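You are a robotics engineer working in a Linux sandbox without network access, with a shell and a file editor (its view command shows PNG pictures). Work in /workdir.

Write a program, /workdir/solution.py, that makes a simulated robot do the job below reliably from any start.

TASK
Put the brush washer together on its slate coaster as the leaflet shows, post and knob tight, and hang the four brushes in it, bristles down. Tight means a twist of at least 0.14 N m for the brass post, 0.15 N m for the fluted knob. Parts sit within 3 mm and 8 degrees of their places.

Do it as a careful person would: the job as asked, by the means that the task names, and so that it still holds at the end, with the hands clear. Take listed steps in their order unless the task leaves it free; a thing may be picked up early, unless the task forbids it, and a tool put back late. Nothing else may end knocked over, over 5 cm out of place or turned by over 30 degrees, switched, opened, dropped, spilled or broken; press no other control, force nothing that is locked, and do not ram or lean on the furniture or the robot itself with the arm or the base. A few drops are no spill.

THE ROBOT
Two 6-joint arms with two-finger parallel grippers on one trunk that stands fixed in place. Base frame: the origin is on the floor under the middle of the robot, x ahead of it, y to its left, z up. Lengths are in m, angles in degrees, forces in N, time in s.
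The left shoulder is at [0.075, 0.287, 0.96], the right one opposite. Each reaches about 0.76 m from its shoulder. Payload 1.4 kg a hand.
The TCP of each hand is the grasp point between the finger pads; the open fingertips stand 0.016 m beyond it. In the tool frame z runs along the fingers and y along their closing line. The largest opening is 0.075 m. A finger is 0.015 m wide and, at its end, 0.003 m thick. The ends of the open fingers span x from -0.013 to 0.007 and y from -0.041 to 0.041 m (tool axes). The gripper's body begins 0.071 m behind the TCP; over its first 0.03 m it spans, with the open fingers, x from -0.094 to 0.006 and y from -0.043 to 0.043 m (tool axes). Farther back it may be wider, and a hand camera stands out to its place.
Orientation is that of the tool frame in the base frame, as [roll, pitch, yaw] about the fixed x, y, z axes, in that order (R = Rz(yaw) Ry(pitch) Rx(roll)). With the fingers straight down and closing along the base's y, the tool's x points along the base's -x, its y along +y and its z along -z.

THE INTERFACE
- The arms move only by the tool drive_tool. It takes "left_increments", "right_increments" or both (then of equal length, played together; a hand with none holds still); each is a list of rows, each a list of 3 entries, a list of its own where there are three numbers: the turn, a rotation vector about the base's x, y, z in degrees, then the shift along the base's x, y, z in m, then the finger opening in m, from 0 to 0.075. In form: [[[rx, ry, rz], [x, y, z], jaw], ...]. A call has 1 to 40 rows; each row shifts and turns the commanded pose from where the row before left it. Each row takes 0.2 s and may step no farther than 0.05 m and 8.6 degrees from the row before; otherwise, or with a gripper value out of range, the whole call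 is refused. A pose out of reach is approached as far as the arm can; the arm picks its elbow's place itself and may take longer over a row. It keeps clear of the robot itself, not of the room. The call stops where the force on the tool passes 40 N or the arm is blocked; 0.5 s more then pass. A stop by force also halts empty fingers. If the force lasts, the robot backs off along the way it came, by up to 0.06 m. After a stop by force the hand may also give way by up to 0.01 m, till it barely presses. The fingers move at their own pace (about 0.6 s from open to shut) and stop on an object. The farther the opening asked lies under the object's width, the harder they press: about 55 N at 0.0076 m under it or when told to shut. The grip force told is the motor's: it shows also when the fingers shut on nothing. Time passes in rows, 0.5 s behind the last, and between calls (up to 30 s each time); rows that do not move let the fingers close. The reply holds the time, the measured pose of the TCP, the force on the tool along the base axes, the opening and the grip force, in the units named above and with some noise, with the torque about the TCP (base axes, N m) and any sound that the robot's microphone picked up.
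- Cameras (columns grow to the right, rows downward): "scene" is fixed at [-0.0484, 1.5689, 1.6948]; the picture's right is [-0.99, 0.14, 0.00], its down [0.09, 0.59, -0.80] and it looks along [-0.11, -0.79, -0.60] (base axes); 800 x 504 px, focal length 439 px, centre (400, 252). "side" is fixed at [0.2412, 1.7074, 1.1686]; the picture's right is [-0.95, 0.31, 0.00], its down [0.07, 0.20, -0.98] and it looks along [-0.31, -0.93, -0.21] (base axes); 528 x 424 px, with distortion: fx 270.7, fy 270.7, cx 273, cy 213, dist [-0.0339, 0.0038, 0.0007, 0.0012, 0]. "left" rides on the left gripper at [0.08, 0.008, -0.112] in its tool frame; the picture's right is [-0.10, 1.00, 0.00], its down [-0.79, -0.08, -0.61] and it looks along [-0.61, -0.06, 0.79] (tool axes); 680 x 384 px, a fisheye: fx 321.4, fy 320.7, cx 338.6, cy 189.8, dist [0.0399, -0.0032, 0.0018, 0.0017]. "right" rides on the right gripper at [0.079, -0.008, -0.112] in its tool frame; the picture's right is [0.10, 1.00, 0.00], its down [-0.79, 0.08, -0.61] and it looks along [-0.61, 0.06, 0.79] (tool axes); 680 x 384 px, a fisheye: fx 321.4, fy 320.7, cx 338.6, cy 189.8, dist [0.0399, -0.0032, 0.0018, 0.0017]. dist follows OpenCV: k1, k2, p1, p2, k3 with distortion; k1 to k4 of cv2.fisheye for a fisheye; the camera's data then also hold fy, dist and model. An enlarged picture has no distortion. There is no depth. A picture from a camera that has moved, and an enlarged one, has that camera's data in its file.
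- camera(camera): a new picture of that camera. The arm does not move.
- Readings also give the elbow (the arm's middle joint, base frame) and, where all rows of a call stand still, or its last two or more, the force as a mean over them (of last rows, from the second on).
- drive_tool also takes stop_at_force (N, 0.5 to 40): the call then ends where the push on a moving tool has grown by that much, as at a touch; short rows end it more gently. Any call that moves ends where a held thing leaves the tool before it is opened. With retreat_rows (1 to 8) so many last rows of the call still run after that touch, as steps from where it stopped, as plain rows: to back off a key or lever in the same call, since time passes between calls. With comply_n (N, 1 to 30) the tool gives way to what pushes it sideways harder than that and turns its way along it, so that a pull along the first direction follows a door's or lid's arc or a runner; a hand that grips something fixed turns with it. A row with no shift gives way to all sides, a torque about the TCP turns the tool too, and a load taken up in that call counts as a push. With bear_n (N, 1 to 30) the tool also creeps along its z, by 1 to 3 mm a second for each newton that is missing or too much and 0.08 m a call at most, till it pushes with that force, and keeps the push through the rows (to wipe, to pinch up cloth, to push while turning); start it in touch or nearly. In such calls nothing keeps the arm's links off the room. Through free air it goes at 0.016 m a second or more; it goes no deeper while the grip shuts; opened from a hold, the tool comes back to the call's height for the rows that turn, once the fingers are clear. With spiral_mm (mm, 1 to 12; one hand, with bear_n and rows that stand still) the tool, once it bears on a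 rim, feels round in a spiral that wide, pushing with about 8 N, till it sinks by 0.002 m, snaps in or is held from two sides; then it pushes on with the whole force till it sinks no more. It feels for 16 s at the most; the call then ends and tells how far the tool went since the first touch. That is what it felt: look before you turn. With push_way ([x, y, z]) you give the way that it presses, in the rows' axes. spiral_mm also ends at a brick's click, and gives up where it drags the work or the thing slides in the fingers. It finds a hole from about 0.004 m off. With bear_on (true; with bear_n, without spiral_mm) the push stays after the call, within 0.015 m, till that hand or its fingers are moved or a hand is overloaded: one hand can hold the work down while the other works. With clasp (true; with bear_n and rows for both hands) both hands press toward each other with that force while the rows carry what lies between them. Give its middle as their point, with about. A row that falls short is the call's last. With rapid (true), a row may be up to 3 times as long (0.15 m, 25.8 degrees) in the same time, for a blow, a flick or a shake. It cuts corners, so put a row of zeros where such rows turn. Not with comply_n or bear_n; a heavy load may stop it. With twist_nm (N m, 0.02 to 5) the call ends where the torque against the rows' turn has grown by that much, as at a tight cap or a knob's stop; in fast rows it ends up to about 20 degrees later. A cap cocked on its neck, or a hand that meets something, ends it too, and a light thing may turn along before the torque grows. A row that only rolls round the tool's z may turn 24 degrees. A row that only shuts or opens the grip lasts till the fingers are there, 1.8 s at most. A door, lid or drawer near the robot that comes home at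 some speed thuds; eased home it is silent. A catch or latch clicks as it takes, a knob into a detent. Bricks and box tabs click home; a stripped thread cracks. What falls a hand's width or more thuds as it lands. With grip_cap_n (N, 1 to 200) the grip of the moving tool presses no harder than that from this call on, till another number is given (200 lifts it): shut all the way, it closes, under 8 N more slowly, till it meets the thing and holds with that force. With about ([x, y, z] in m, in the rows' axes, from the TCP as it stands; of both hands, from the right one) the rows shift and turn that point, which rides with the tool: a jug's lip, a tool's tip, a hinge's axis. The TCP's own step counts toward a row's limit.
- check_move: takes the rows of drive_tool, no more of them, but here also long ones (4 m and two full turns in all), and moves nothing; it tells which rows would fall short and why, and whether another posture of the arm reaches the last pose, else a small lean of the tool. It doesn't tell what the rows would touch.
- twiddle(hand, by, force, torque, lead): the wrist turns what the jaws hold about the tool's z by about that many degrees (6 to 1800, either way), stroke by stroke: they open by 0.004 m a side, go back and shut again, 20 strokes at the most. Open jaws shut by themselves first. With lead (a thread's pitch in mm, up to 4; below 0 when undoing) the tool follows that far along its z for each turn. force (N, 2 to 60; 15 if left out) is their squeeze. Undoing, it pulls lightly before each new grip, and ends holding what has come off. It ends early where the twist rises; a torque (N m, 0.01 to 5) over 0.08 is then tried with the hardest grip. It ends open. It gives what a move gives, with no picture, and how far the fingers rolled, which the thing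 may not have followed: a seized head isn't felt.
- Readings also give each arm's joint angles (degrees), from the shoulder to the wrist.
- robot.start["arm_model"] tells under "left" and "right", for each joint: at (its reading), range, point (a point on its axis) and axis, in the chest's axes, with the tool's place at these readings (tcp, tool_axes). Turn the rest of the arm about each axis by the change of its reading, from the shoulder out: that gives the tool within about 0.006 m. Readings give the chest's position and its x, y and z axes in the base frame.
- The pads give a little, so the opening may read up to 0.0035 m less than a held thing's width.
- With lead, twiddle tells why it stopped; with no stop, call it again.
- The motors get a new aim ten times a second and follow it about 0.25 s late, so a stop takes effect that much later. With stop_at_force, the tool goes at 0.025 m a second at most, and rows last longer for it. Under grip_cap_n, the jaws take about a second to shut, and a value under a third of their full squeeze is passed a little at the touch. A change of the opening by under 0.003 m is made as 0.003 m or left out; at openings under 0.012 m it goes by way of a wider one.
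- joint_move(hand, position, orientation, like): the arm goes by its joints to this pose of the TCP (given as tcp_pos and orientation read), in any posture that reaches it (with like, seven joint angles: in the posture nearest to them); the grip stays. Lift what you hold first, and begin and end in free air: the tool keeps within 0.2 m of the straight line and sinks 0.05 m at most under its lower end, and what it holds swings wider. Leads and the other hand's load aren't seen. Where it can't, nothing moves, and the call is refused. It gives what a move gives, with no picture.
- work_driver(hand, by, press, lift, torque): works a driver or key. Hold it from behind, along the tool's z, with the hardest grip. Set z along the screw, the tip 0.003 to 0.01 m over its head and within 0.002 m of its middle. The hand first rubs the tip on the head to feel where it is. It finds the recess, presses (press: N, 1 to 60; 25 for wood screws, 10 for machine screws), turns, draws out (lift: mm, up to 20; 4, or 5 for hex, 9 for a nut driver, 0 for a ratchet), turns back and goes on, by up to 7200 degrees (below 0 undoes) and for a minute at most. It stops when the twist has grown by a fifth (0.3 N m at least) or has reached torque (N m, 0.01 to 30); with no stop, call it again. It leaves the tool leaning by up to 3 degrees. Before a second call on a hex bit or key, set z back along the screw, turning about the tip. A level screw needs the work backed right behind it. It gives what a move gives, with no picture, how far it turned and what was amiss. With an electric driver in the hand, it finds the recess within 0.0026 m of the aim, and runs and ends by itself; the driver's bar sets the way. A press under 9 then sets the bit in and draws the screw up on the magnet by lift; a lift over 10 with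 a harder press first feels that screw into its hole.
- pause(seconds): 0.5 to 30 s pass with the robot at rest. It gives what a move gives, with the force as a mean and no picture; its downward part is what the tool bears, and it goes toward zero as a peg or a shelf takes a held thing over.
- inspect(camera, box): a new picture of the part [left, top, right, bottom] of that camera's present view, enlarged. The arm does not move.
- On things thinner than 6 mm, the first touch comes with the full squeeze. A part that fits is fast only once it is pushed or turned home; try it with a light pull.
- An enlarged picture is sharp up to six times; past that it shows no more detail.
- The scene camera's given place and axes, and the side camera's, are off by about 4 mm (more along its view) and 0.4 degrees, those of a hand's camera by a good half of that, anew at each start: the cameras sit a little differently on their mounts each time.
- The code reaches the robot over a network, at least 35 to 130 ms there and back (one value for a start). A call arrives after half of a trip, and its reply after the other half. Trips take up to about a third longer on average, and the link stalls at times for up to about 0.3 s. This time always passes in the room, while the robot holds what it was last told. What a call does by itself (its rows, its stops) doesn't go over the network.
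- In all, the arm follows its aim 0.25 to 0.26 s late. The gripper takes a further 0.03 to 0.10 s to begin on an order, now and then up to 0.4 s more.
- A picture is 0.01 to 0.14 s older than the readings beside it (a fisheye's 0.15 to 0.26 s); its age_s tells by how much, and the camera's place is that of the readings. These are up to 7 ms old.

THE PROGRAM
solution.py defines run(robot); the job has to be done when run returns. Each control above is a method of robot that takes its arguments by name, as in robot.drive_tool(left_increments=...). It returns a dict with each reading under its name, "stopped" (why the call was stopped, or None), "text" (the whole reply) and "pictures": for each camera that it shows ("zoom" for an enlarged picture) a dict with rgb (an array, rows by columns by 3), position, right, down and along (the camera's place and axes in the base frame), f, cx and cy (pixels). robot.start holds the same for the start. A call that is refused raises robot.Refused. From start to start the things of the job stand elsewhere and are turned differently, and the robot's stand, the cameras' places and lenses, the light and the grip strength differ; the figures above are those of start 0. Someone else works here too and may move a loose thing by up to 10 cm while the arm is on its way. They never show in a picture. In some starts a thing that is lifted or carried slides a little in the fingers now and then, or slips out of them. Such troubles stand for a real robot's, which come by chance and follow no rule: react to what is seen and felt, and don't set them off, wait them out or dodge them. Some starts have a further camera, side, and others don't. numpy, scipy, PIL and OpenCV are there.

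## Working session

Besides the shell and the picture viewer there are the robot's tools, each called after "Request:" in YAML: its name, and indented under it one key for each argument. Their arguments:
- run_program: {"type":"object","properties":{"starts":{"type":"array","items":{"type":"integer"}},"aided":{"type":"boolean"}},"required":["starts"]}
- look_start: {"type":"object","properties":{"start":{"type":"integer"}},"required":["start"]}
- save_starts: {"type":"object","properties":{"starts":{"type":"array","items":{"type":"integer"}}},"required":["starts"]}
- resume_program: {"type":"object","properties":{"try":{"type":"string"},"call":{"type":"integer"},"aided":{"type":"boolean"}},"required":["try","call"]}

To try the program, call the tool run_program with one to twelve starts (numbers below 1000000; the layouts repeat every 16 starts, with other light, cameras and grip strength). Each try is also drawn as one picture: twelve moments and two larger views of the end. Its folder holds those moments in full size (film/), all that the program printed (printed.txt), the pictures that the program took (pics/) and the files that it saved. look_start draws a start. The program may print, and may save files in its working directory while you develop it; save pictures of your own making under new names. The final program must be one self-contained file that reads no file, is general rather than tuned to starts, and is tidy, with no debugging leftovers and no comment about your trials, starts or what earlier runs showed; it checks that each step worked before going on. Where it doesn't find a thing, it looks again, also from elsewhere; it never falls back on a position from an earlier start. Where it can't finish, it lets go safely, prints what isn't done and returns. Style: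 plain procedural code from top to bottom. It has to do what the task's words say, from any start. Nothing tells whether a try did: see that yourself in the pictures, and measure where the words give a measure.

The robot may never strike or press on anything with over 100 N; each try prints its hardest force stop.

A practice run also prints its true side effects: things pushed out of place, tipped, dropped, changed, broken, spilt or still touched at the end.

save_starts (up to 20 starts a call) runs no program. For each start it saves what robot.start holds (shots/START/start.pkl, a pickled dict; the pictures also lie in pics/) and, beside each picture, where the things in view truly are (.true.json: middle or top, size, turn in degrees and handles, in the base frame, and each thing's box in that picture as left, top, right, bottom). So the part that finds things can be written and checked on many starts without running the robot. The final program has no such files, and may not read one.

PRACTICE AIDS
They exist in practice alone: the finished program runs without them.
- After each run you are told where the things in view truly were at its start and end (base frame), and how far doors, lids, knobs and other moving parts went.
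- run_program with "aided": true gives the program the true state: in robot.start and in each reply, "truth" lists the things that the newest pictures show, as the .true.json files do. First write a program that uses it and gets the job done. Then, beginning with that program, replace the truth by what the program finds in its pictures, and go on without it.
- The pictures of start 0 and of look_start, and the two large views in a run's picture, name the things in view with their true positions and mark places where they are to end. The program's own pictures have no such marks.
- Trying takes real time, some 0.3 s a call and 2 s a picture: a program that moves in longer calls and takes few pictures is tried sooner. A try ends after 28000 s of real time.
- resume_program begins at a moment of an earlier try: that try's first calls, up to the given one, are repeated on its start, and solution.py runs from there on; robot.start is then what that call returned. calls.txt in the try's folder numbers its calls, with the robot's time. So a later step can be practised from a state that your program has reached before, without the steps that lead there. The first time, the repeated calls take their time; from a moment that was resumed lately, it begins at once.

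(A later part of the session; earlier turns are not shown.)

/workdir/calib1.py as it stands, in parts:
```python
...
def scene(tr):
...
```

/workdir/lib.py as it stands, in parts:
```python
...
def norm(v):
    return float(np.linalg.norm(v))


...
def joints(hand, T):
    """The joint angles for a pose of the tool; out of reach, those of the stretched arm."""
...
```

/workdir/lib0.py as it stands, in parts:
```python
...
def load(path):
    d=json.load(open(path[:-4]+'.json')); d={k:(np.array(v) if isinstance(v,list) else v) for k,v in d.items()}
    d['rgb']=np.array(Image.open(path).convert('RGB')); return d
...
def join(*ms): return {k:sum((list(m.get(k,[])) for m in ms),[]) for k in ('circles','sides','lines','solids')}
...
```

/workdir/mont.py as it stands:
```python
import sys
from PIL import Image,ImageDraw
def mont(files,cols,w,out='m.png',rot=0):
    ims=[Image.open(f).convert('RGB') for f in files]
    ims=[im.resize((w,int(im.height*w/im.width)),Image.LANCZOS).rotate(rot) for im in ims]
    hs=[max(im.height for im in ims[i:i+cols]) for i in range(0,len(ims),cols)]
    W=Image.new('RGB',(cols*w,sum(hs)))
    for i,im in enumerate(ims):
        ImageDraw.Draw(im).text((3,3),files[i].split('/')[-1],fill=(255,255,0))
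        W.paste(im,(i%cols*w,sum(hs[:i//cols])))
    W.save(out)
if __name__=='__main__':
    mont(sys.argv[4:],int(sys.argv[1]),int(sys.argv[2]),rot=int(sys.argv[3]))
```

View /workdir/m.png

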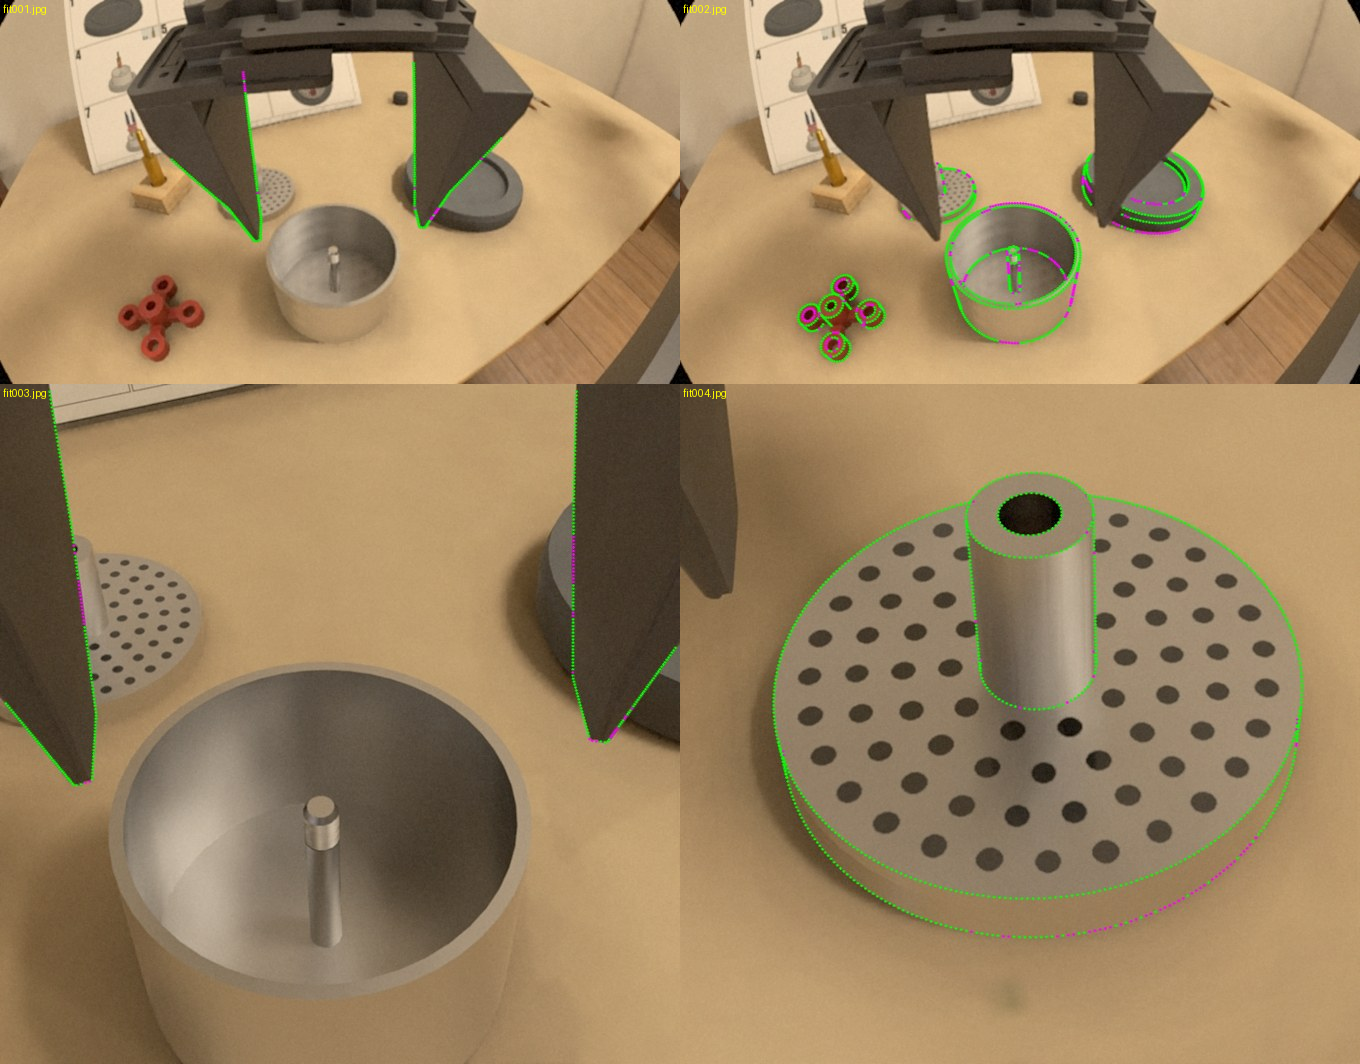

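```bash
cd /workdir && cat > t.py <<'E'
from lib import *
import sys
for run in ('007_start4','007_start12'):
    d=pickle.load(open(f'runs/{run}/x.pkl','rb'))
    out=d['out']; cam=d['cam']; 
    print(run)
    e0=out[0]
    W0=e0['read']@cam@e0['Z']
    q0=joints('left',e0['read'])
    for e in out:
        s='%-6s aim %s read %s dq(aim-read) %s F %s'%(e['tag'],(e['aim'][:3,3]-e0['aim'][:3,3])*1e3,(e['read'][:3,3]-e0['aim'][:3,3])*1e3,joints('left',e['aim'])-joints('left',e['read']),np.round(e['F']))
        if 'Z' in e:
            W=e['read2']@cam@e['Z']
            s+=' seen %s r2 %.2f'%(-(W[:3,3]-W0[:3,3])*1e3, norm(e['read2'][:3,3]-e['read'][:3,3])*1e3)
        if run=='007_start4' or e['tag'] in('pre','dither','rest'): print(re.sub(r'\s+',' ',s) if 0 else ' '.join(s.split()))
E
python3 t.py
```

```text
007_start4
0 aim [0. 0. 0.] read [-2.13 -1.51 0.74] dq(aim-read) [-0.23 0.42 -0.42 -0.05 0.03 -0.09] F [ 0. 0. -0.] seen [0.01 0.04 0. ] r2 0.03
ax0 aim [1.5 0. 0. ] read [ 0.08 -1.55 1.62] dq(aim-read) [-0.26 0.57 -0.47 0.1 -0.07 -0.2 ] F [-2. -1. 0.] seen [-0.23 0.27 0.46] r2 0.37
ax0 aim [3. 0. 0.] read [ 1.98 -1.55 1.72] dq(aim-read) [-0.25 0.57 -0.47 0.2 -0.07 -0.19] F [-2. 0. 0.] seen [-0.01 0.1 0.27] r2 0.33
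ax0 aim [4.5 0. 0. ] read [ 4.08 -1.65 1.52] dq(aim-read) [-0.26 0.44 -0.32 0.18 -0.07 -0.2 ] F [-2. -0. -0.] seen [-0.13 0.41 0.4 ] r2 0.30
ax0 aim [6. 0. 0.] read [ 5.48 -0.85 0.02] dq(aim-read) [-0.14 0.22 -0.38 0.36 -0.07 -0.18] F [-2. -1. 0.] seen [-0.02 0.73 0.35] r2 0.24
ax0 aim [7.5 0. 0. ] read [ 7.38 -0.75 1.12] dq(aim-read) [-0.12 0.35 -0.3 0.25 -0.06 -0.16] F [-1. 0. -0.] seen [-0.39 0.99 0.94] r2 0.63
ax0 aim [9. 0. 0.] read [ 8.48 -0.95 1.32] dq(aim-read) [-0.15 0.44 -0.39 0.25 -0.07 -0.2 ] F [-2. -1. 1.] seen [-0.38 1.3 0.95] r2 0.49
ax0 aim [7.5 0. 0. ] read [ 8.58 -0.05 1.22] dq(aim-read) [-0. 0.15 0.04 0.11 -0.05 -0.15] F [-0. -1. 0.] seen [-0.55 1.17 1.07] r2 0.65
ax0 aim [6. 0. 0.] read [ 7.68 -0.35 0.92] dq(aim-read) [-0.04 -0.07 0.32 -0.05 -0.07 -0.19] F [ 1. -1. 0.] seen [-0.47 1.11 0.49] r2 0.62
ax0 aim [4.5 0. 0. ] read [ 4.48 0.05 -1.38] dq(aim-read) [ 0. -0.37 0.25 -0.18 -0.05 -0.15] F [ 2. 0. -2.] seen [-0.4 0.65 0.43] r2 0.20
ax0 aim [3. 0. 0.] read [ 2.88 -0.45 -1.18] dq(aim-read) [-0.07 -0.4 0.37 -0.37 -0.04 -0.12] F [ 1. 0. -1.] seen [-0.5 0.62 -0.26] r2 0.50
ax0 aim [1.5 0. 0. ] read [ 0.78 -0.45 -1.48] dq(aim-read) [-0.08 -0.33 0.18 -0.25 -0.05 -0.13] F [ 2. -0. -1.] seen [-0.28 0.57 0.06] r2 0.53
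ax0 aim [0. 0. 0.] read [-0.32 0.25 -2.08] dq(aim-read) [ 0.03 -0.46 0.22 -0.16 -0.01 -0.02] F [ 2. 0. -1.] seen [-0.1 -0.11 -0.21] r2 0.38
ax0 aim [-1.5 0. 0. ] read [-2.42 0.45 -1.18] dq(aim-read) [ 0.05 -0.17 0. -0.13 -0.04 -0.1 ] F [ 2. 0. -1.] seen [-0.31 -0.2 -0.23] r2 0.42
ax0 aim [-3. 0. 0.] read [-3.32 0.05 -1.58] dq(aim-read) [ 0. -0.41 0.26 -0.26 -0.02 -0.05] F [ 2. -1. 0.] seen [-0.28 0.09 -0.51] r2 0.36
ax0 aim [-4.5 0. 0. ] read [-5.22 -0.05 -1.48] dq(aim-read) [-0.02 -0.32 0.16 -0.24 -0.03 -0.07] F [ 2. 0. -1.] seen [-0.2 0.04 -0.47] r2 0.46
ax0 aim [-6. 0. 0.] read [-6.72 -0.25 -1.78] dq(aim-read) [-0.05 -0.36 0.14 -0.18 -0.04 -0.1 ] F [ 2. -0. -0.] seen [-0.17 0.11 -0.42] r2 0.55
ax0 aim [-4.5 0. 0. ] read [-6.52 0.65 -1.88] dq(aim-read) [ 0.07 -0.12 -0.25 -0.03 0.01 0.02] F [-1. 1. -2.] seen [-0.18 -0.63 -0.38] r2 0.45
ax0 aim [-3. 0. 0.] read [-5.42 0.55 -1.48] dq(aim-read) [ 0.05 0.13 -0.57 0.23 -0. -0. ] F [-1. -0. -2.] seen [-0.16 -0.62 -0.31] r2 0.32
ax0 aim [-1.5 0. 0. ] read [-3.42 0.05 0.52] dq(aim-read) [-0.02 0.41 -0.49 0.07 -0.03 -0.07] F [-2. -1. -1.] seen [-0.06 0.03 -0.19] r2 0.61
ax0 aim [0. 0. 0.] read [-1.42 -0.05 1.02] dq(aim-read) [-0.03 0.59 -0.68 0.39 -0.03 -0.08] F [-3. -0. 0.] seen [-0.33 0.28 0.16] r2 0.47
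ax1 aim [0. 1.5 0. ] read [-0.52 0.65 1.12] dq(aim-read) [-0.14 0.42 -0.4 0.28 -0.1 -0.28] F [-1. -0. 0.] seen [-0.48 -0.5 0.13] r2 0.63
ax1 aim [0. 3. 0.] read [-0.52 1.55 1.12] dq(aim-read) [-0.24 0.41 -0.39 0.27 -0.13 -0.37] F [-1. -1. -0.] seen [-0.39 -0.29 0.05] r2 0.46
ax1 aim [0. 4.5 0. ] read [-0.22 3.65 1.12] dq(aim-read) [-0.19 0.37 -0.32 0.25 -0.22 -0.32] F [-1. -1. -0.] seen [-0.86 -0.53 -0.05] r2 0.29
ax1 aim [0. 6. 0.] read [-0.12 4.95 1.22] dq(aim-read) [-0.22 0.36 -0.28 0.22 -0.26 -0.45] F [-2. 0. -0.] seen [-1.05 -0.53 0.21] r2 0.60
ax1 aim [0. 7.5 0. ] read [0.18 7.05 1.02] dq(aim-read) [-0.17 0.29 -0.23 0.24 -0.34 -0.4 ] F [-2. 0. 0.] seen [-1.16 -0.78 0.02] r2 0.34
ax1 aim [0. 9. 0.] read [-0.42 8.25 1.32] dq(aim-read) [-0.22 0.37 -0.24 0.08 -0.36 -0.45] F [-1. -0. -1.] seen [-1.37 -0.58 0. ] r2 0.35
ax1 aim [0. 7.5 0. ] read [-0.42 7.75 1.42] dq(aim-read) [-0.06 0.39 -0.25 0.06 -0.27 -0.21] F [-1. -0. -0.] seen [-1.26 -0.07 -0.15] r2 0.41
ax1 aim [0. 6. 0.] read [-0.22 6.95 1.52] dq(aim-read) [ 0.05 0.37 -0.19 0.03 -0.2 -0. ] F [-2. 1. 0.] seen [-1.28 0.84 -0.24] r2 0.35
ax1 aim [0. 4.5 0. ] read [-0.52 6.05 1.32] dq(aim-read) [ 0.14 0.41 -0.31 0.1 -0.2 -0.02] F [-2. -0. 0.] seen [-1.35 1.41 0.03] r2 0.65
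ax1 aim [0. 3. 0.] read [-0.52 5.75 1.32] dq(aim-read) [ 0.37 0.42 -0.33 0.1 -0.02 0.2 ] F [-1. 0. -0.] seen [-1.41 1.57 0.2 ] r2 0.66
ax1 aim [0. 1.5 0. ] read [-0.72 3.15 1.42] dq(aim-read) [ 0.24 0.46 -0.35 0.1 0.03 0.08] F [-1. 1. 1.] seen [-0.71 1.43 -0.02] r2 0.50
ax1 aim [0. 0. 0.] read [-0.92 1.15 1.42] dq(aim-read) [ 0.16 0.49 -0.4 0.11 0. 0. ] F [-0. 0. 0.] seen [-0.63 1.86 -0.07] r2 0.50
ax1 aim [ 0. -1.5 0. ] read [-0.62 -0.35 1.22] dq(aim-read) [ 0.21 0.41 -0.34 0.13 0.12 0.05] F [ 2. 1. -1.] seen [-0.45 1.9 -0.35] r2 0.44
ax1 aim [ 0. -3. 0.] read [-0.52 -2.65 0.92] dq(aim-read) [ 0.13 0.35 -0.32 0.17 0.23 0.07] F [-1. 1. 0.] seen [-0.2 2.05 0.24] r2 0.37
ax1 aim [ 0. -4.5 0. ] read [-0.62 -3.45 1.12] dq(aim-read) [ 0.24 0.4 -0.35 0.15 0.26 0.17] F [-1. 1. 1.] seen [ 0.11 2.13 -0.06] r2 0.23
ax1 aim [ 0. -6. 0.] read [-0.72 -5.85 0.52] dq(aim-read) [ 0.14 0.27 -0.29 0.13 0.33 0.08] F [-3. 0. 1.] seen [0.39 2.13 0.51] r2 0.47
ax1 aim [ 0. -4.5 0. ] read [-0.42 -5.25 0.82] dq(aim-read) [ 0.01 0.23 -0.15 0.03 0.25 -0.14] F [-0. -1. 1.] seen [0.44 1.56 0.22] r2 0.55
ax1 aim [ 0. -3. 0.] read [-0.32 -3.95 0.72] dq(aim-read) [-0.02 0.2 -0.13 0.03 0.24 -0.17] F [-2. 0. 1.] seen [0.31 0.41 0.03] r2 0.34
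ax1 aim [ 0. -1.5 0. ] read [-0.22 -2.65 0.62] dq(aim-read) [-0.1 0.16 -0.1 0.04 0.11 -0.24] F [-0. 0. 0.] seen [ 0.25 -0.35 0.18] r2 0.41
ax1 aim [0. 0. 0.] read [-0.42 -1.15 0.22] dq(aim-read) [-0.15 0.15 -0.2 0.14 -0. -0.28] F [-1. -1. 0.] seen [-0.2 -0.36 -0.02] r2 0.67
ax2 aim [0. 0. 1.5] read [-0.42 -0.75 0.42] dq(aim-read) [-0.08 0.01 -0.32 0.42 0.02 -0.23] F [ 0. 1. -0.] seen [-0.27 -0.15 -0.06] r2 0.62
ax2 aim [0. 0. 3.] read [-0.22 -0.55 1.72] dq(aim-read) [-0.05 -0.19 -0.04 0.13 0.03 -0.19] F [ 0. -1. 1.] seen [-0.48 -0.14 0.13] r2 0.44
ax2 aim [0. 0. 4.5] read [-0.82 -0.35 2.32] dq(aim-read) [-0.03 -0.32 -0.05 0.07 0.04 -0.17] F [-1. 0. -1.] seen [-0.22 -0.52 -0.1 ] r2 0.41
ax2 aim [0. 0. 6.] read [-1.72 -0.65 2.92] dq(aim-read) [-0.08 -0.33 -0.26 0.18 0.02 -0.23] F [-2. 0. 1.] seen [-0.59 0.12 0.27] r2 0.71
ax2 aim [0. 0. 7.5] read [-1.32 -0.35 4.42] dq(aim-read) [-0.03 -0.39 -0.15 0.15 0.04 -0.18] F [ 0. -0. -2.] seen [-0.51 -0.43 -0.22] r2 0.37
ax2 aim [0. 0. 9.] read [-1.32 -0.15 6.52] dq(aim-read) [-0. -0.25 -0.23 0.18 0.05 -0.15] F [ 1. -1. -1.] seen [-0.92 -0.29 -0.24] r2 0.41
ax2 aim [0. 0. 7.5] read [-1.02 -0.55 6.42] dq(aim-read) [-0.06 -0.08 -0.13 0.01 0.03 -0.2 ] F [ 0. -1. -0.] seen [-0.84 0.31 -0.04] r2 0.45
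ax2 aim [0. 0. 6.] read [-0.62 -0.75 6.42] dq(aim-read) [-0.09 0.08 0.01 -0.19 0.02 -0.23] F [ 1. -1. 0.] seen [-0.77 0.22 0.01] r2 0.45
ax2 aim [0. 0. 4.5] read [-0.42 -1.15 6.22] dq(aim-read) [-0.14 0.26 0.07 -0.33 0.03 -0.19] F [ 0. -0. 0.] seen [-0.67 0.7 0.06] r2 0.41
ax2 aim [0. 0. 3.] read [ 0.38 -0.85 5.72] dq(aim-read) [-0.09 0.37 0.13 -0.3 0.01 -0.23] F [ 0. -1. 0.] seen [-0.72 0.46 0.1 ] r2 0.37
ax2 aim [0. 0. 1.5] read [ 0.48 -0.85 4.02] dq(aim-read) [-0.09 0.33 0.13 -0.27 0.02 -0.23] F [ 0. -0. 1.] seen [-0.39 0.16 0.27] r2 0.74
ax2 aim [0. 0. 0.] read [ 1.18 -0.15 2.82] dq(aim-read) [ 0.03 0.39 0.09 -0.08 0.06 -0.12] F [0. 0. 1.] seen [-0.33 0.02 0.2 ] r2 0.32
ax2 aim [ 0. 0. -1.5] read [ 1.78 -0.45 1.62] dq(aim-read) [-0.01 0.31 0.29 -0.2 0.04 -0.16] F [-1. -0. 1.] seen [-0.41 0.18 0.31] r2 0.35
ax2 aim [ 0. 0. -3.] read [ 1.78 -0.55 0.32] dq(aim-read) [-0.03 0.34 0.31 -0.24 0.04 -0.17] F [-1. -0. 2.] seen [-0.5 0.53 0.55] r2 0.60
ax2 aim [ 0. 0. -4.5] read [ 0.58 -0.55 -1.48] dq(aim-read) [-0.04 0.39 0.19 -0.37 0.03 -0.19] F [0. 0. 1.] seen [-0.08 0.16 0.34] r2 0.50
ax2 aim [ 0. 0. -6.] read [ 0.48 -0.25 -2.78] dq(aim-read) [ 0.01 0.5 0.04 -0.25 0.05 -0.14] F [-0. 1. 1.] seen [0.01 0.04 0.41] r2 0.38
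ax2 aim [ 0. 0. -4.5] read [ 0.48 -0.05 -2.48] dq(aim-read) [ 0.03 0.36 -0.06 0. 0.02 -0.21] F [ 2. -1. -1.] seen [ 0. -0.18 -0.13] r2 0.38
ax2 aim [ 0. 0. -3.] read [ 0.08 -0.25 -2.58] dq(aim-read) [ 0. 0.17 -0.18 0.22 0.05 -0.15] F [ 0. -0. 1.] seen [-0.06 0.16 0.21] r2 0.43
ax2 aim [ 0. 0. -1.5] read [-1.12 -0.15 -2.48] dq(aim-read) [ 0. 0.02 -0.27 0.16 0.05 -0.15] F [ 1. -0. 0.] seen [ 0.02 -0.19 0. ] r2 0.53
ax2 aim [0. 0. 0.] read [-1.82 -0.55 -2.58] dq(aim-read) [-0.07 -0.19 -0.35 0.24 0.02 -0.21] F [ 0. -0. -2.] seen [-0.17 0.12 -0.09] r2 0.47
rest aim [0. 0. 0.] read [-1.72 -0.55 -2.48] dq(aim-read) [-0.07 -0.2 -0.32 0.21 0.02 -0.21] F [-0. 1. -1.]
rest aim [0. 0. 0.] read [-1.62 -0.55 -2.38] dq(aim-read) [-0.07 -0.13 -0.4 0.34 0.02 -0.21] F [-1. -1. -2.]
rest aim [0. 0. 0.] read [-1.52 -0.55 -2.28] dq(aim-read) [-0.07 -0.14 -0.37 0.31 0.02 -0.21] F [ 0. -1. -1.]
rest aim [0. 0. 0.] read [-1.42 -0.55 -2.18] dq(aim-read) [-0.06 -0.15 -0.33 0.28 0.03 -0.21] F [-1. -0. -0.]
pre aim [ 0.5 -0.53 2.56] read [-0.92 -0.75 -0.38] dq(aim-read) [-0.01 -0.3 -0.29 0.28 0.04 -0.16] F [-0. 0. -2.]
dither aim [ 0.5 -0.53 2.56] read [-0.92 0.05 1.62] dq(aim-read) [-0.01 -0.05 -0.12 -0.13 -0.16 0.12] F [ 1. 0. -1.] seen [-0.63 0.26 0.21] r2 0.50
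pre aim [1.38 3.29 1.32] read [0.08 3.55 1.92] dq(aim-read) [-0.1 0.25 -0.2 -0.15 -0.25 0.14] F [-1. -1. -0.]
dither aim [1.38 3.29 1.32] read [1.08 3.35 1.22] dq(aim-read) [-0.05 0.04 -0.1 0.05 -0.2 -0.29] F [-0. 1. -0.] seen [-0.84 0.92 -0.07] r2 0.32
pre aim [ 0.76 -2.09 -1.65] read [ 1.18 -1.15 0.42] dq(aim-read) [ 0.19 0.32 0.03 -0.15 0.11 0.03] F [1. 1. 1.]
dither aim [ 0.76 -2.09 -1.65] read [ 1.18 -1.65 -1.38] dq(aim-read) [ 0.07 -0.11 0.26 -0.25 -0.03 -0.08] F [-3. -1. 0.] seen [-0.15 0.28 0.12] r2 0.24
pre aim [ 8.16 -10.22 1.67] read [ 7.78 -10.65 3.02] dq(aim-read) [ 0.01 0.36 -0.23 0.08 0.18 -0.04] F [-4. 1. 0.]
dither aim [ 8.16 -10.22 1.67] read [ 9.88 -9.85 1.12] dq(aim-read) [ 0.04 -0.24 0.18 0.26 -0.08 0.08] F [0. 0. 0.] seen [0.56 2.63 0.94] r2 0.49
007_start12
rest aim [0. 0. 0.] read [-0.98 -0.05 -2.56] dq(aim-read) [-0.07 -0.24 -0.24 0.28 -0.08 0.06] F [-1. 0. -1.]
rest aim [0. 0. 0.] read [-0.88 -0.05 -2.46] dq(aim-read) [-0.07 -0.24 -0.2 0.25 -0.08 0.06] F [ 0. -0. -1.]
rest aim [0. 0. 0.] read [-0.78 -0.05 -2.46] dq(aim-read) [-0.07 -0.26 -0.17 0.24 -0.08 0.06] F [-1. -1. -1.]
rest aim [0. 0. 0.] read [-0.68 -0.05 -2.36] dq(aim-read) [-0.06 -0.27 -0.14 0.21 -0.08 0.07] F [-0. -0. -1.]
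pre aim [ 0.5 -0.53 2.56] read [ 0.02 -0.65 -0.56] dq(aim-read) [-0.07 -0.39 -0.14 0.33 -0.08 0.06] F [-1. 0. -1.]
dither aim [ 0.5 -0.53 2.56] read [-0.88 0.15 1.14] dq(aim-read) [ 0.05 -0.01 -0.32 0.13 -0.01 -0.02] F [ 0. 1. -0.] seen [-0.38 -0.59 -0.16] r2 0.51
pre aim [1.38 3.29 1.32] read [-0.28 2.25 1.34] dq(aim-read) [-0.19 0.13 -0.16 -0.16 -0.09 -0.25] F [-1. 0. 1.]
dither aim [1.38 3.29 1.32] read [1.32 3.25 0.94] dq(aim-read) [-0.01 -0.03 -0.05 0.08 0.01 0.03] F [ 2. -0. 0.] seen [-0.19 -1.17 -0.09] r2 0.50
pre aim [ 0.76 -2.09 -1.65] read [ 1.62 -1.45 0.54] dq(aim-read) [ 0.16 0.31 0. -0.02 0.2 0.28] F [ 0. -0. 0.]
dither aim [ 0.76 -2.09 -1.65] read [ 0.02 -1.95 -1.76] dq(aim-read) [-0. 0.06 -0.1 -0.05 -0.02 -0.07] F [-2. 1. 1.] seen [-0.3 -1.06 -0.1 ] r2 0.29
pre aim [ 8.16 -10.22 1.67] read [ 8.52 -8.95 3.04] dq(aim-read) [ 0.22 0.35 -0.28 0.23 0.15 0.14] F [-6. 2. -0.]
dither aim [ 8.16 -10.22 1.67] read [ 6.12 -9.95 0.84] dq(aim-read) [-0.02 0.02 -0.17 -0.25 0.05 0.1 ] F [ 0. -1. 0.] seen [ 0.23 0.26 -0.07] r2 0.26
```

```bash
cd /workdir && python3 - <<'E'
import json,glob
t=json.load(open('shots/4/pics/'+sorted(__import__('os').listdir('shots/4/pics'))[0])) if 0 else None
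print(sorted(glob.glob('shots/4/pics/*')))
for x in json.load(open(glob.glob('shots/4/pics/*scene.true.json')[0])): print(x)
E
cat runs/007_start4/calls.txt | head -8; ls runs/007_start4/film runs/006_start10/film; python3 mont.py 2 700 0 runs/006_start10/film/*{03,07}* 
```

```text
['shots/4/pics/000_left.json', 'shots/4/pics/000_left.png', 'shots/4/pics/000_left.true.json', 'shots/4/pics/000_right.json', 'shots/4/pics/000_right.png', 'shots/4/pics/000_right.true.json', 'shots/4/pics/000_scene.json', 'shots/4/pics/000_scene.png', 'shots/4/pics/000_scene.true.json', 'shots/4/pics/000_side.json', 'shots/4/pics/000_side.png', 'shots/4/pics/000_side.true.json']
time_s
things
1 1.4 s drive_tool
2 3.2 s drive_tool
3 3.2 s camera
4 3.7 s inspect
5 5.5 s drive_tool
6 5.6 s inspect
7 6.2 s inspect
8 7.3 s drive_tool
runs/006_start10/film:
00_0s.png
01_5s.png
02_19s.png
03_24s.png
04_30s.png
05_36s.png
06_49s.png
07_55s.png
08_61s.png
09_66s.png
10_79s.png
11_82s.png

runs/007_start4/film:
00_0s.png
01_11s.png
02_21s.png
03_31s.png
04_42s.png
05_53s.png
06_58s.png
07_69s.png
08_80s.png
09_91s.png
10_103s.png
11_111s.png
```

View /workdir/m.png

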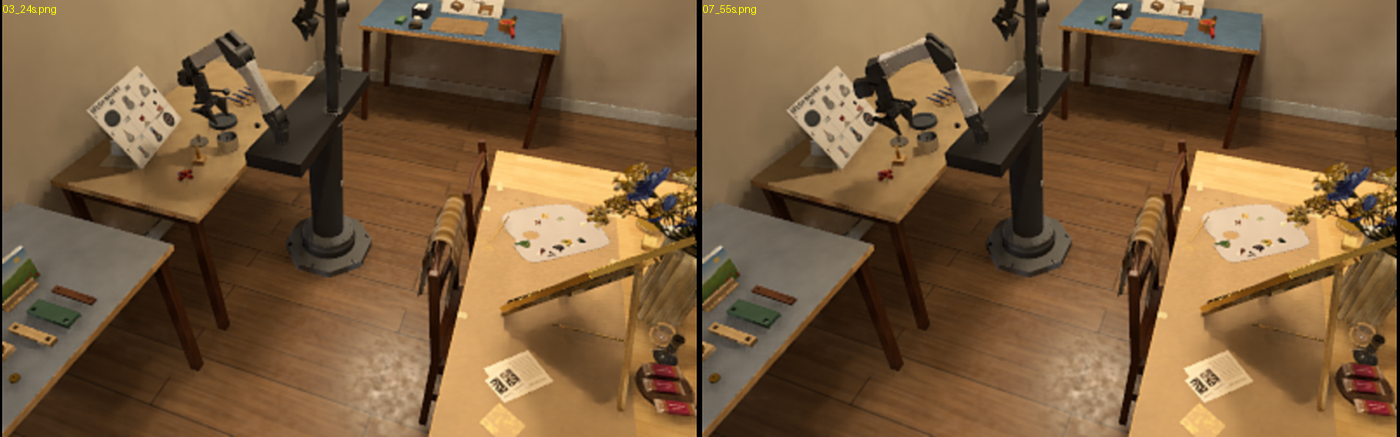

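```bash
cd /workdir && python3 - <<'E'
import json,glob
for x in json.load(open('shots/4/pics/000_scene.true.json'))['things']: print(x)
from PIL import Image
a=Image.open('shots/4/pics/000_scene.png'); b=Image.open('shots/4/pics/000_side.png'); print(a.size,b.size)
print(open('shots/4/pics/000_scene.json').read()); print(open('shots/4/pics/000_side.json').read())
m=Image.new('RGB',(1600,800))
m.paste(a.crop((200,50,500,350)).resize((800,800),Image.LANCZOS),(0,0)); m.paste(b.crop((b.size[0]//2-100,b.size[1]//2-120,b.size[0]//2+100,b.size[1]//2+80)).resize((800,800),Image.LANCZOS),(800,0)); m.save('m.png')
E
```

```text
{'name': 'slate coaster', 'centre': [0.385, 0.06, 0.751], 'size': [0.137, 0.137, 0.023], 'yaw': -43.0, 'tilt': 0, 'foot_top_z': [0.74, 0.763], 'box': [199, 166, 237, 191]}
{'name': 'steel rinsing pot', 'centre': [0.331, 0.241, 0.768], 'size': [0.093, 0.093, 0.056], 'yaw': 101.0, 'tilt': 0, 'foot_top_z': [0.74, 0.796], 'box': [202, 191, 233, 219]}
{'name': 'sieve plate', 'centre': [0.472, 0.268, 0.76], 'size': [0.082, 0.082, 0.04], 'yaw': 76.0, 'tilt': 0, 'foot_top_z': [0.74, 0.78], 'box': [164, 205, 189, 224]}
{'name': 'brush holder', 'centre': [0.361, 0.384, 0.751], 'size': [0.078, 0.078, 0.022], 'yaw': 165.0, 'tilt': 0, 'foot_top_z': [0.74, 0.762], 'box': [187, 229, 209, 247]}
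{'name': 'wash brush', 'centre': [0.554, -0.111, 0.76], 'size': [0.013, 0.013, 0.17], 'yaw': -92.0, 'tilt': 90, 'foot_top_z': [0.753, 0.767], 'box': [167, 150, 207, 153]}
{'name': 'wash brush', 'centre': [0.552, -0.154, 0.76], 'size': [0.013, 0.013, 0.17], 'yaw': -92.0, 'tilt': 90, 'foot_top_z': [0.753, 0.767], 'box': [171, 144, 211, 147]}
{'name': 'wash brush', 'centre': [0.55, -0.198, 0.76], 'size': [0.013, 0.013, 0.17], 'yaw': -92.0, 'tilt': 90, 'foot_top_z': [0.753, 0.767], 'box': [175, 138, 215, 141]}
{'name': 'wash brush', 'centre': [0.548, -0.242, 0.76], 'size': [0.013, 0.013, 0.17], 'yaw': -92.0, 'tilt': 90, 'foot_top_z': [0.753, 0.767], 'box': [179, 133, 219, 136]}
{'name': 'brass post', 'centre': [0.522, 0.371, 0.788], 'size': [0.019, 0.019, 0.085], 'yaw': -130.0, 'tilt': 0, 'foot_top_z': [0.746, 0.831], 'box': [140, 214, 152, 233]}
{'name': 'fluted knob', 'centre': [0.601, -0.001, 0.749], 'size': [0.027, 0.027, 0.019], 'yaw': 171.0, 'tilt': 0, 'foot_top_z': [0.74, 0.759], 'box': [163, 166, 171, 173]}
{'name': 'post block', 'centre': [0.522, 0.371, 0.752], 'size': [0.05, 0.05, 0.024], 'yaw': -130.0, 'tilt': 0, 'foot_top_z': [0.74, 0.764], 'box': [138, 224, 162, 243]}
{'name': 'brush rest', 'centre': [0.551, -0.176, 0.751], 'size': [0.068, 0.16, 0.022], 'yaw': -2.0, 'tilt': 0, 'foot_top_z': [0.74, 0.762], 'box': [179, 132, 206, 158]}
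(800, 504) (528, 424)
{"position": [-0.3247, 1.5482, 1.8152], "right": [-0.9999, -0.0102, 0.0], "down": [-0.0072, 0.7018, -0.7124], "along": [0.0073, -0.7123, -0.7018], "f": 482.5, "cx": 400.0, "cy": 252.0, "age_s": 0.094}
{"position": [-0.5952, 1.7409, 1.3018], "right": [-0.991, -0.1336, 0.0], "down": [-0.0552, 0.4095, -0.9106], "along": [0.1216, -0.9025, -0.4132], "f": 302.4, "cx": 273.0, "cy": 213.0, "fy": 302.4, "dist": [-0.0339, 0.0038, 0.0007, 0.0012, 0], "model": "radial", "age_s": 0.11}
```

View /workdir/m.png

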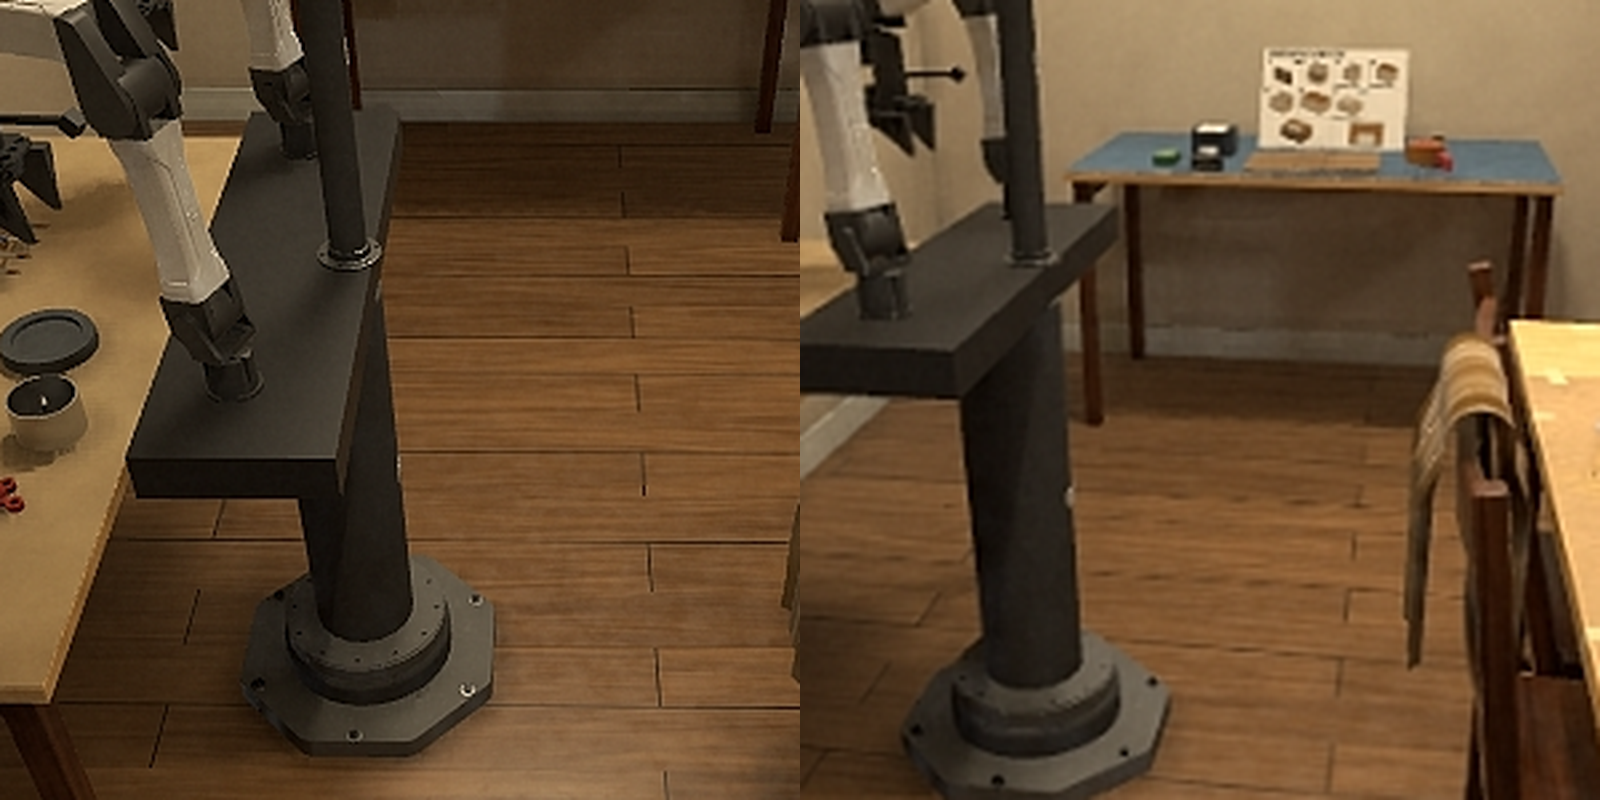

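```bash
cd /workdir && python3 - <<'E'
import json,numpy as np
a=json.load(open('shots/4/pics/000_scene.json')); b=json.load(open('shots/4/pics/000_side.json'))
def ray(c,u,v): 
    d=np.array(c['right'])*(u-c['cx'])/c['f']+np.array(c['down'])*(v-c['cy'])/c['f']+np.array(c['along']); return np.array(c['position']),d/np.linalg.norm(d)
A=lambda x,y:ray(a,200+x*3/8,50+y*3/8); B=lambda x,y:ray(b,164+(x-800)/4,92+y/4)
def tri(r,s):
    t=np.linalg.lstsq(np.stack([r[1],-s[1]],1),s[0]-r[0],rcond=None)[0]; return r[0]+t[0]*r[1], s[0]+t[1]*s[1]
print(tri(A(335,459),B(952,348)),tri(A(344,498),B(958,397)))
for z in (0.89,):
  for p in ((335,459),(128,459),(252,112),(400,112),(350,255)):
    o,d=A(*p); print(o+d*(z-o[2])/d[2])
for p in ((50,685),(235,137)):
    o,d=A(*p); print('table',o+d*(.74-o[2])/d[2])
E
```

```text
(array([-0.09156511,  0.46201972,  0.86798699]), array([-0.09239074,  0.4616016 ,  0.86826324])) (array([-0.09570061,  0.46292476,  0.80942971]), array([-0.0944348 ,  0.46358445,  0.80900608]))
[-0.09698311  0.4872623   0.89      ]
[0.12931195 0.48957074 0.89      ]
[ 0.12903019 -0.32537855  0.89      ]
[-0.09953427 -0.32771014  0.89      ]
[-0.06762604  0.07809394  0.89      ]
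table [0.20009962 0.68475055 0.74      ]
table [ 0.21668338 -0.53538501  0.74      ]
```

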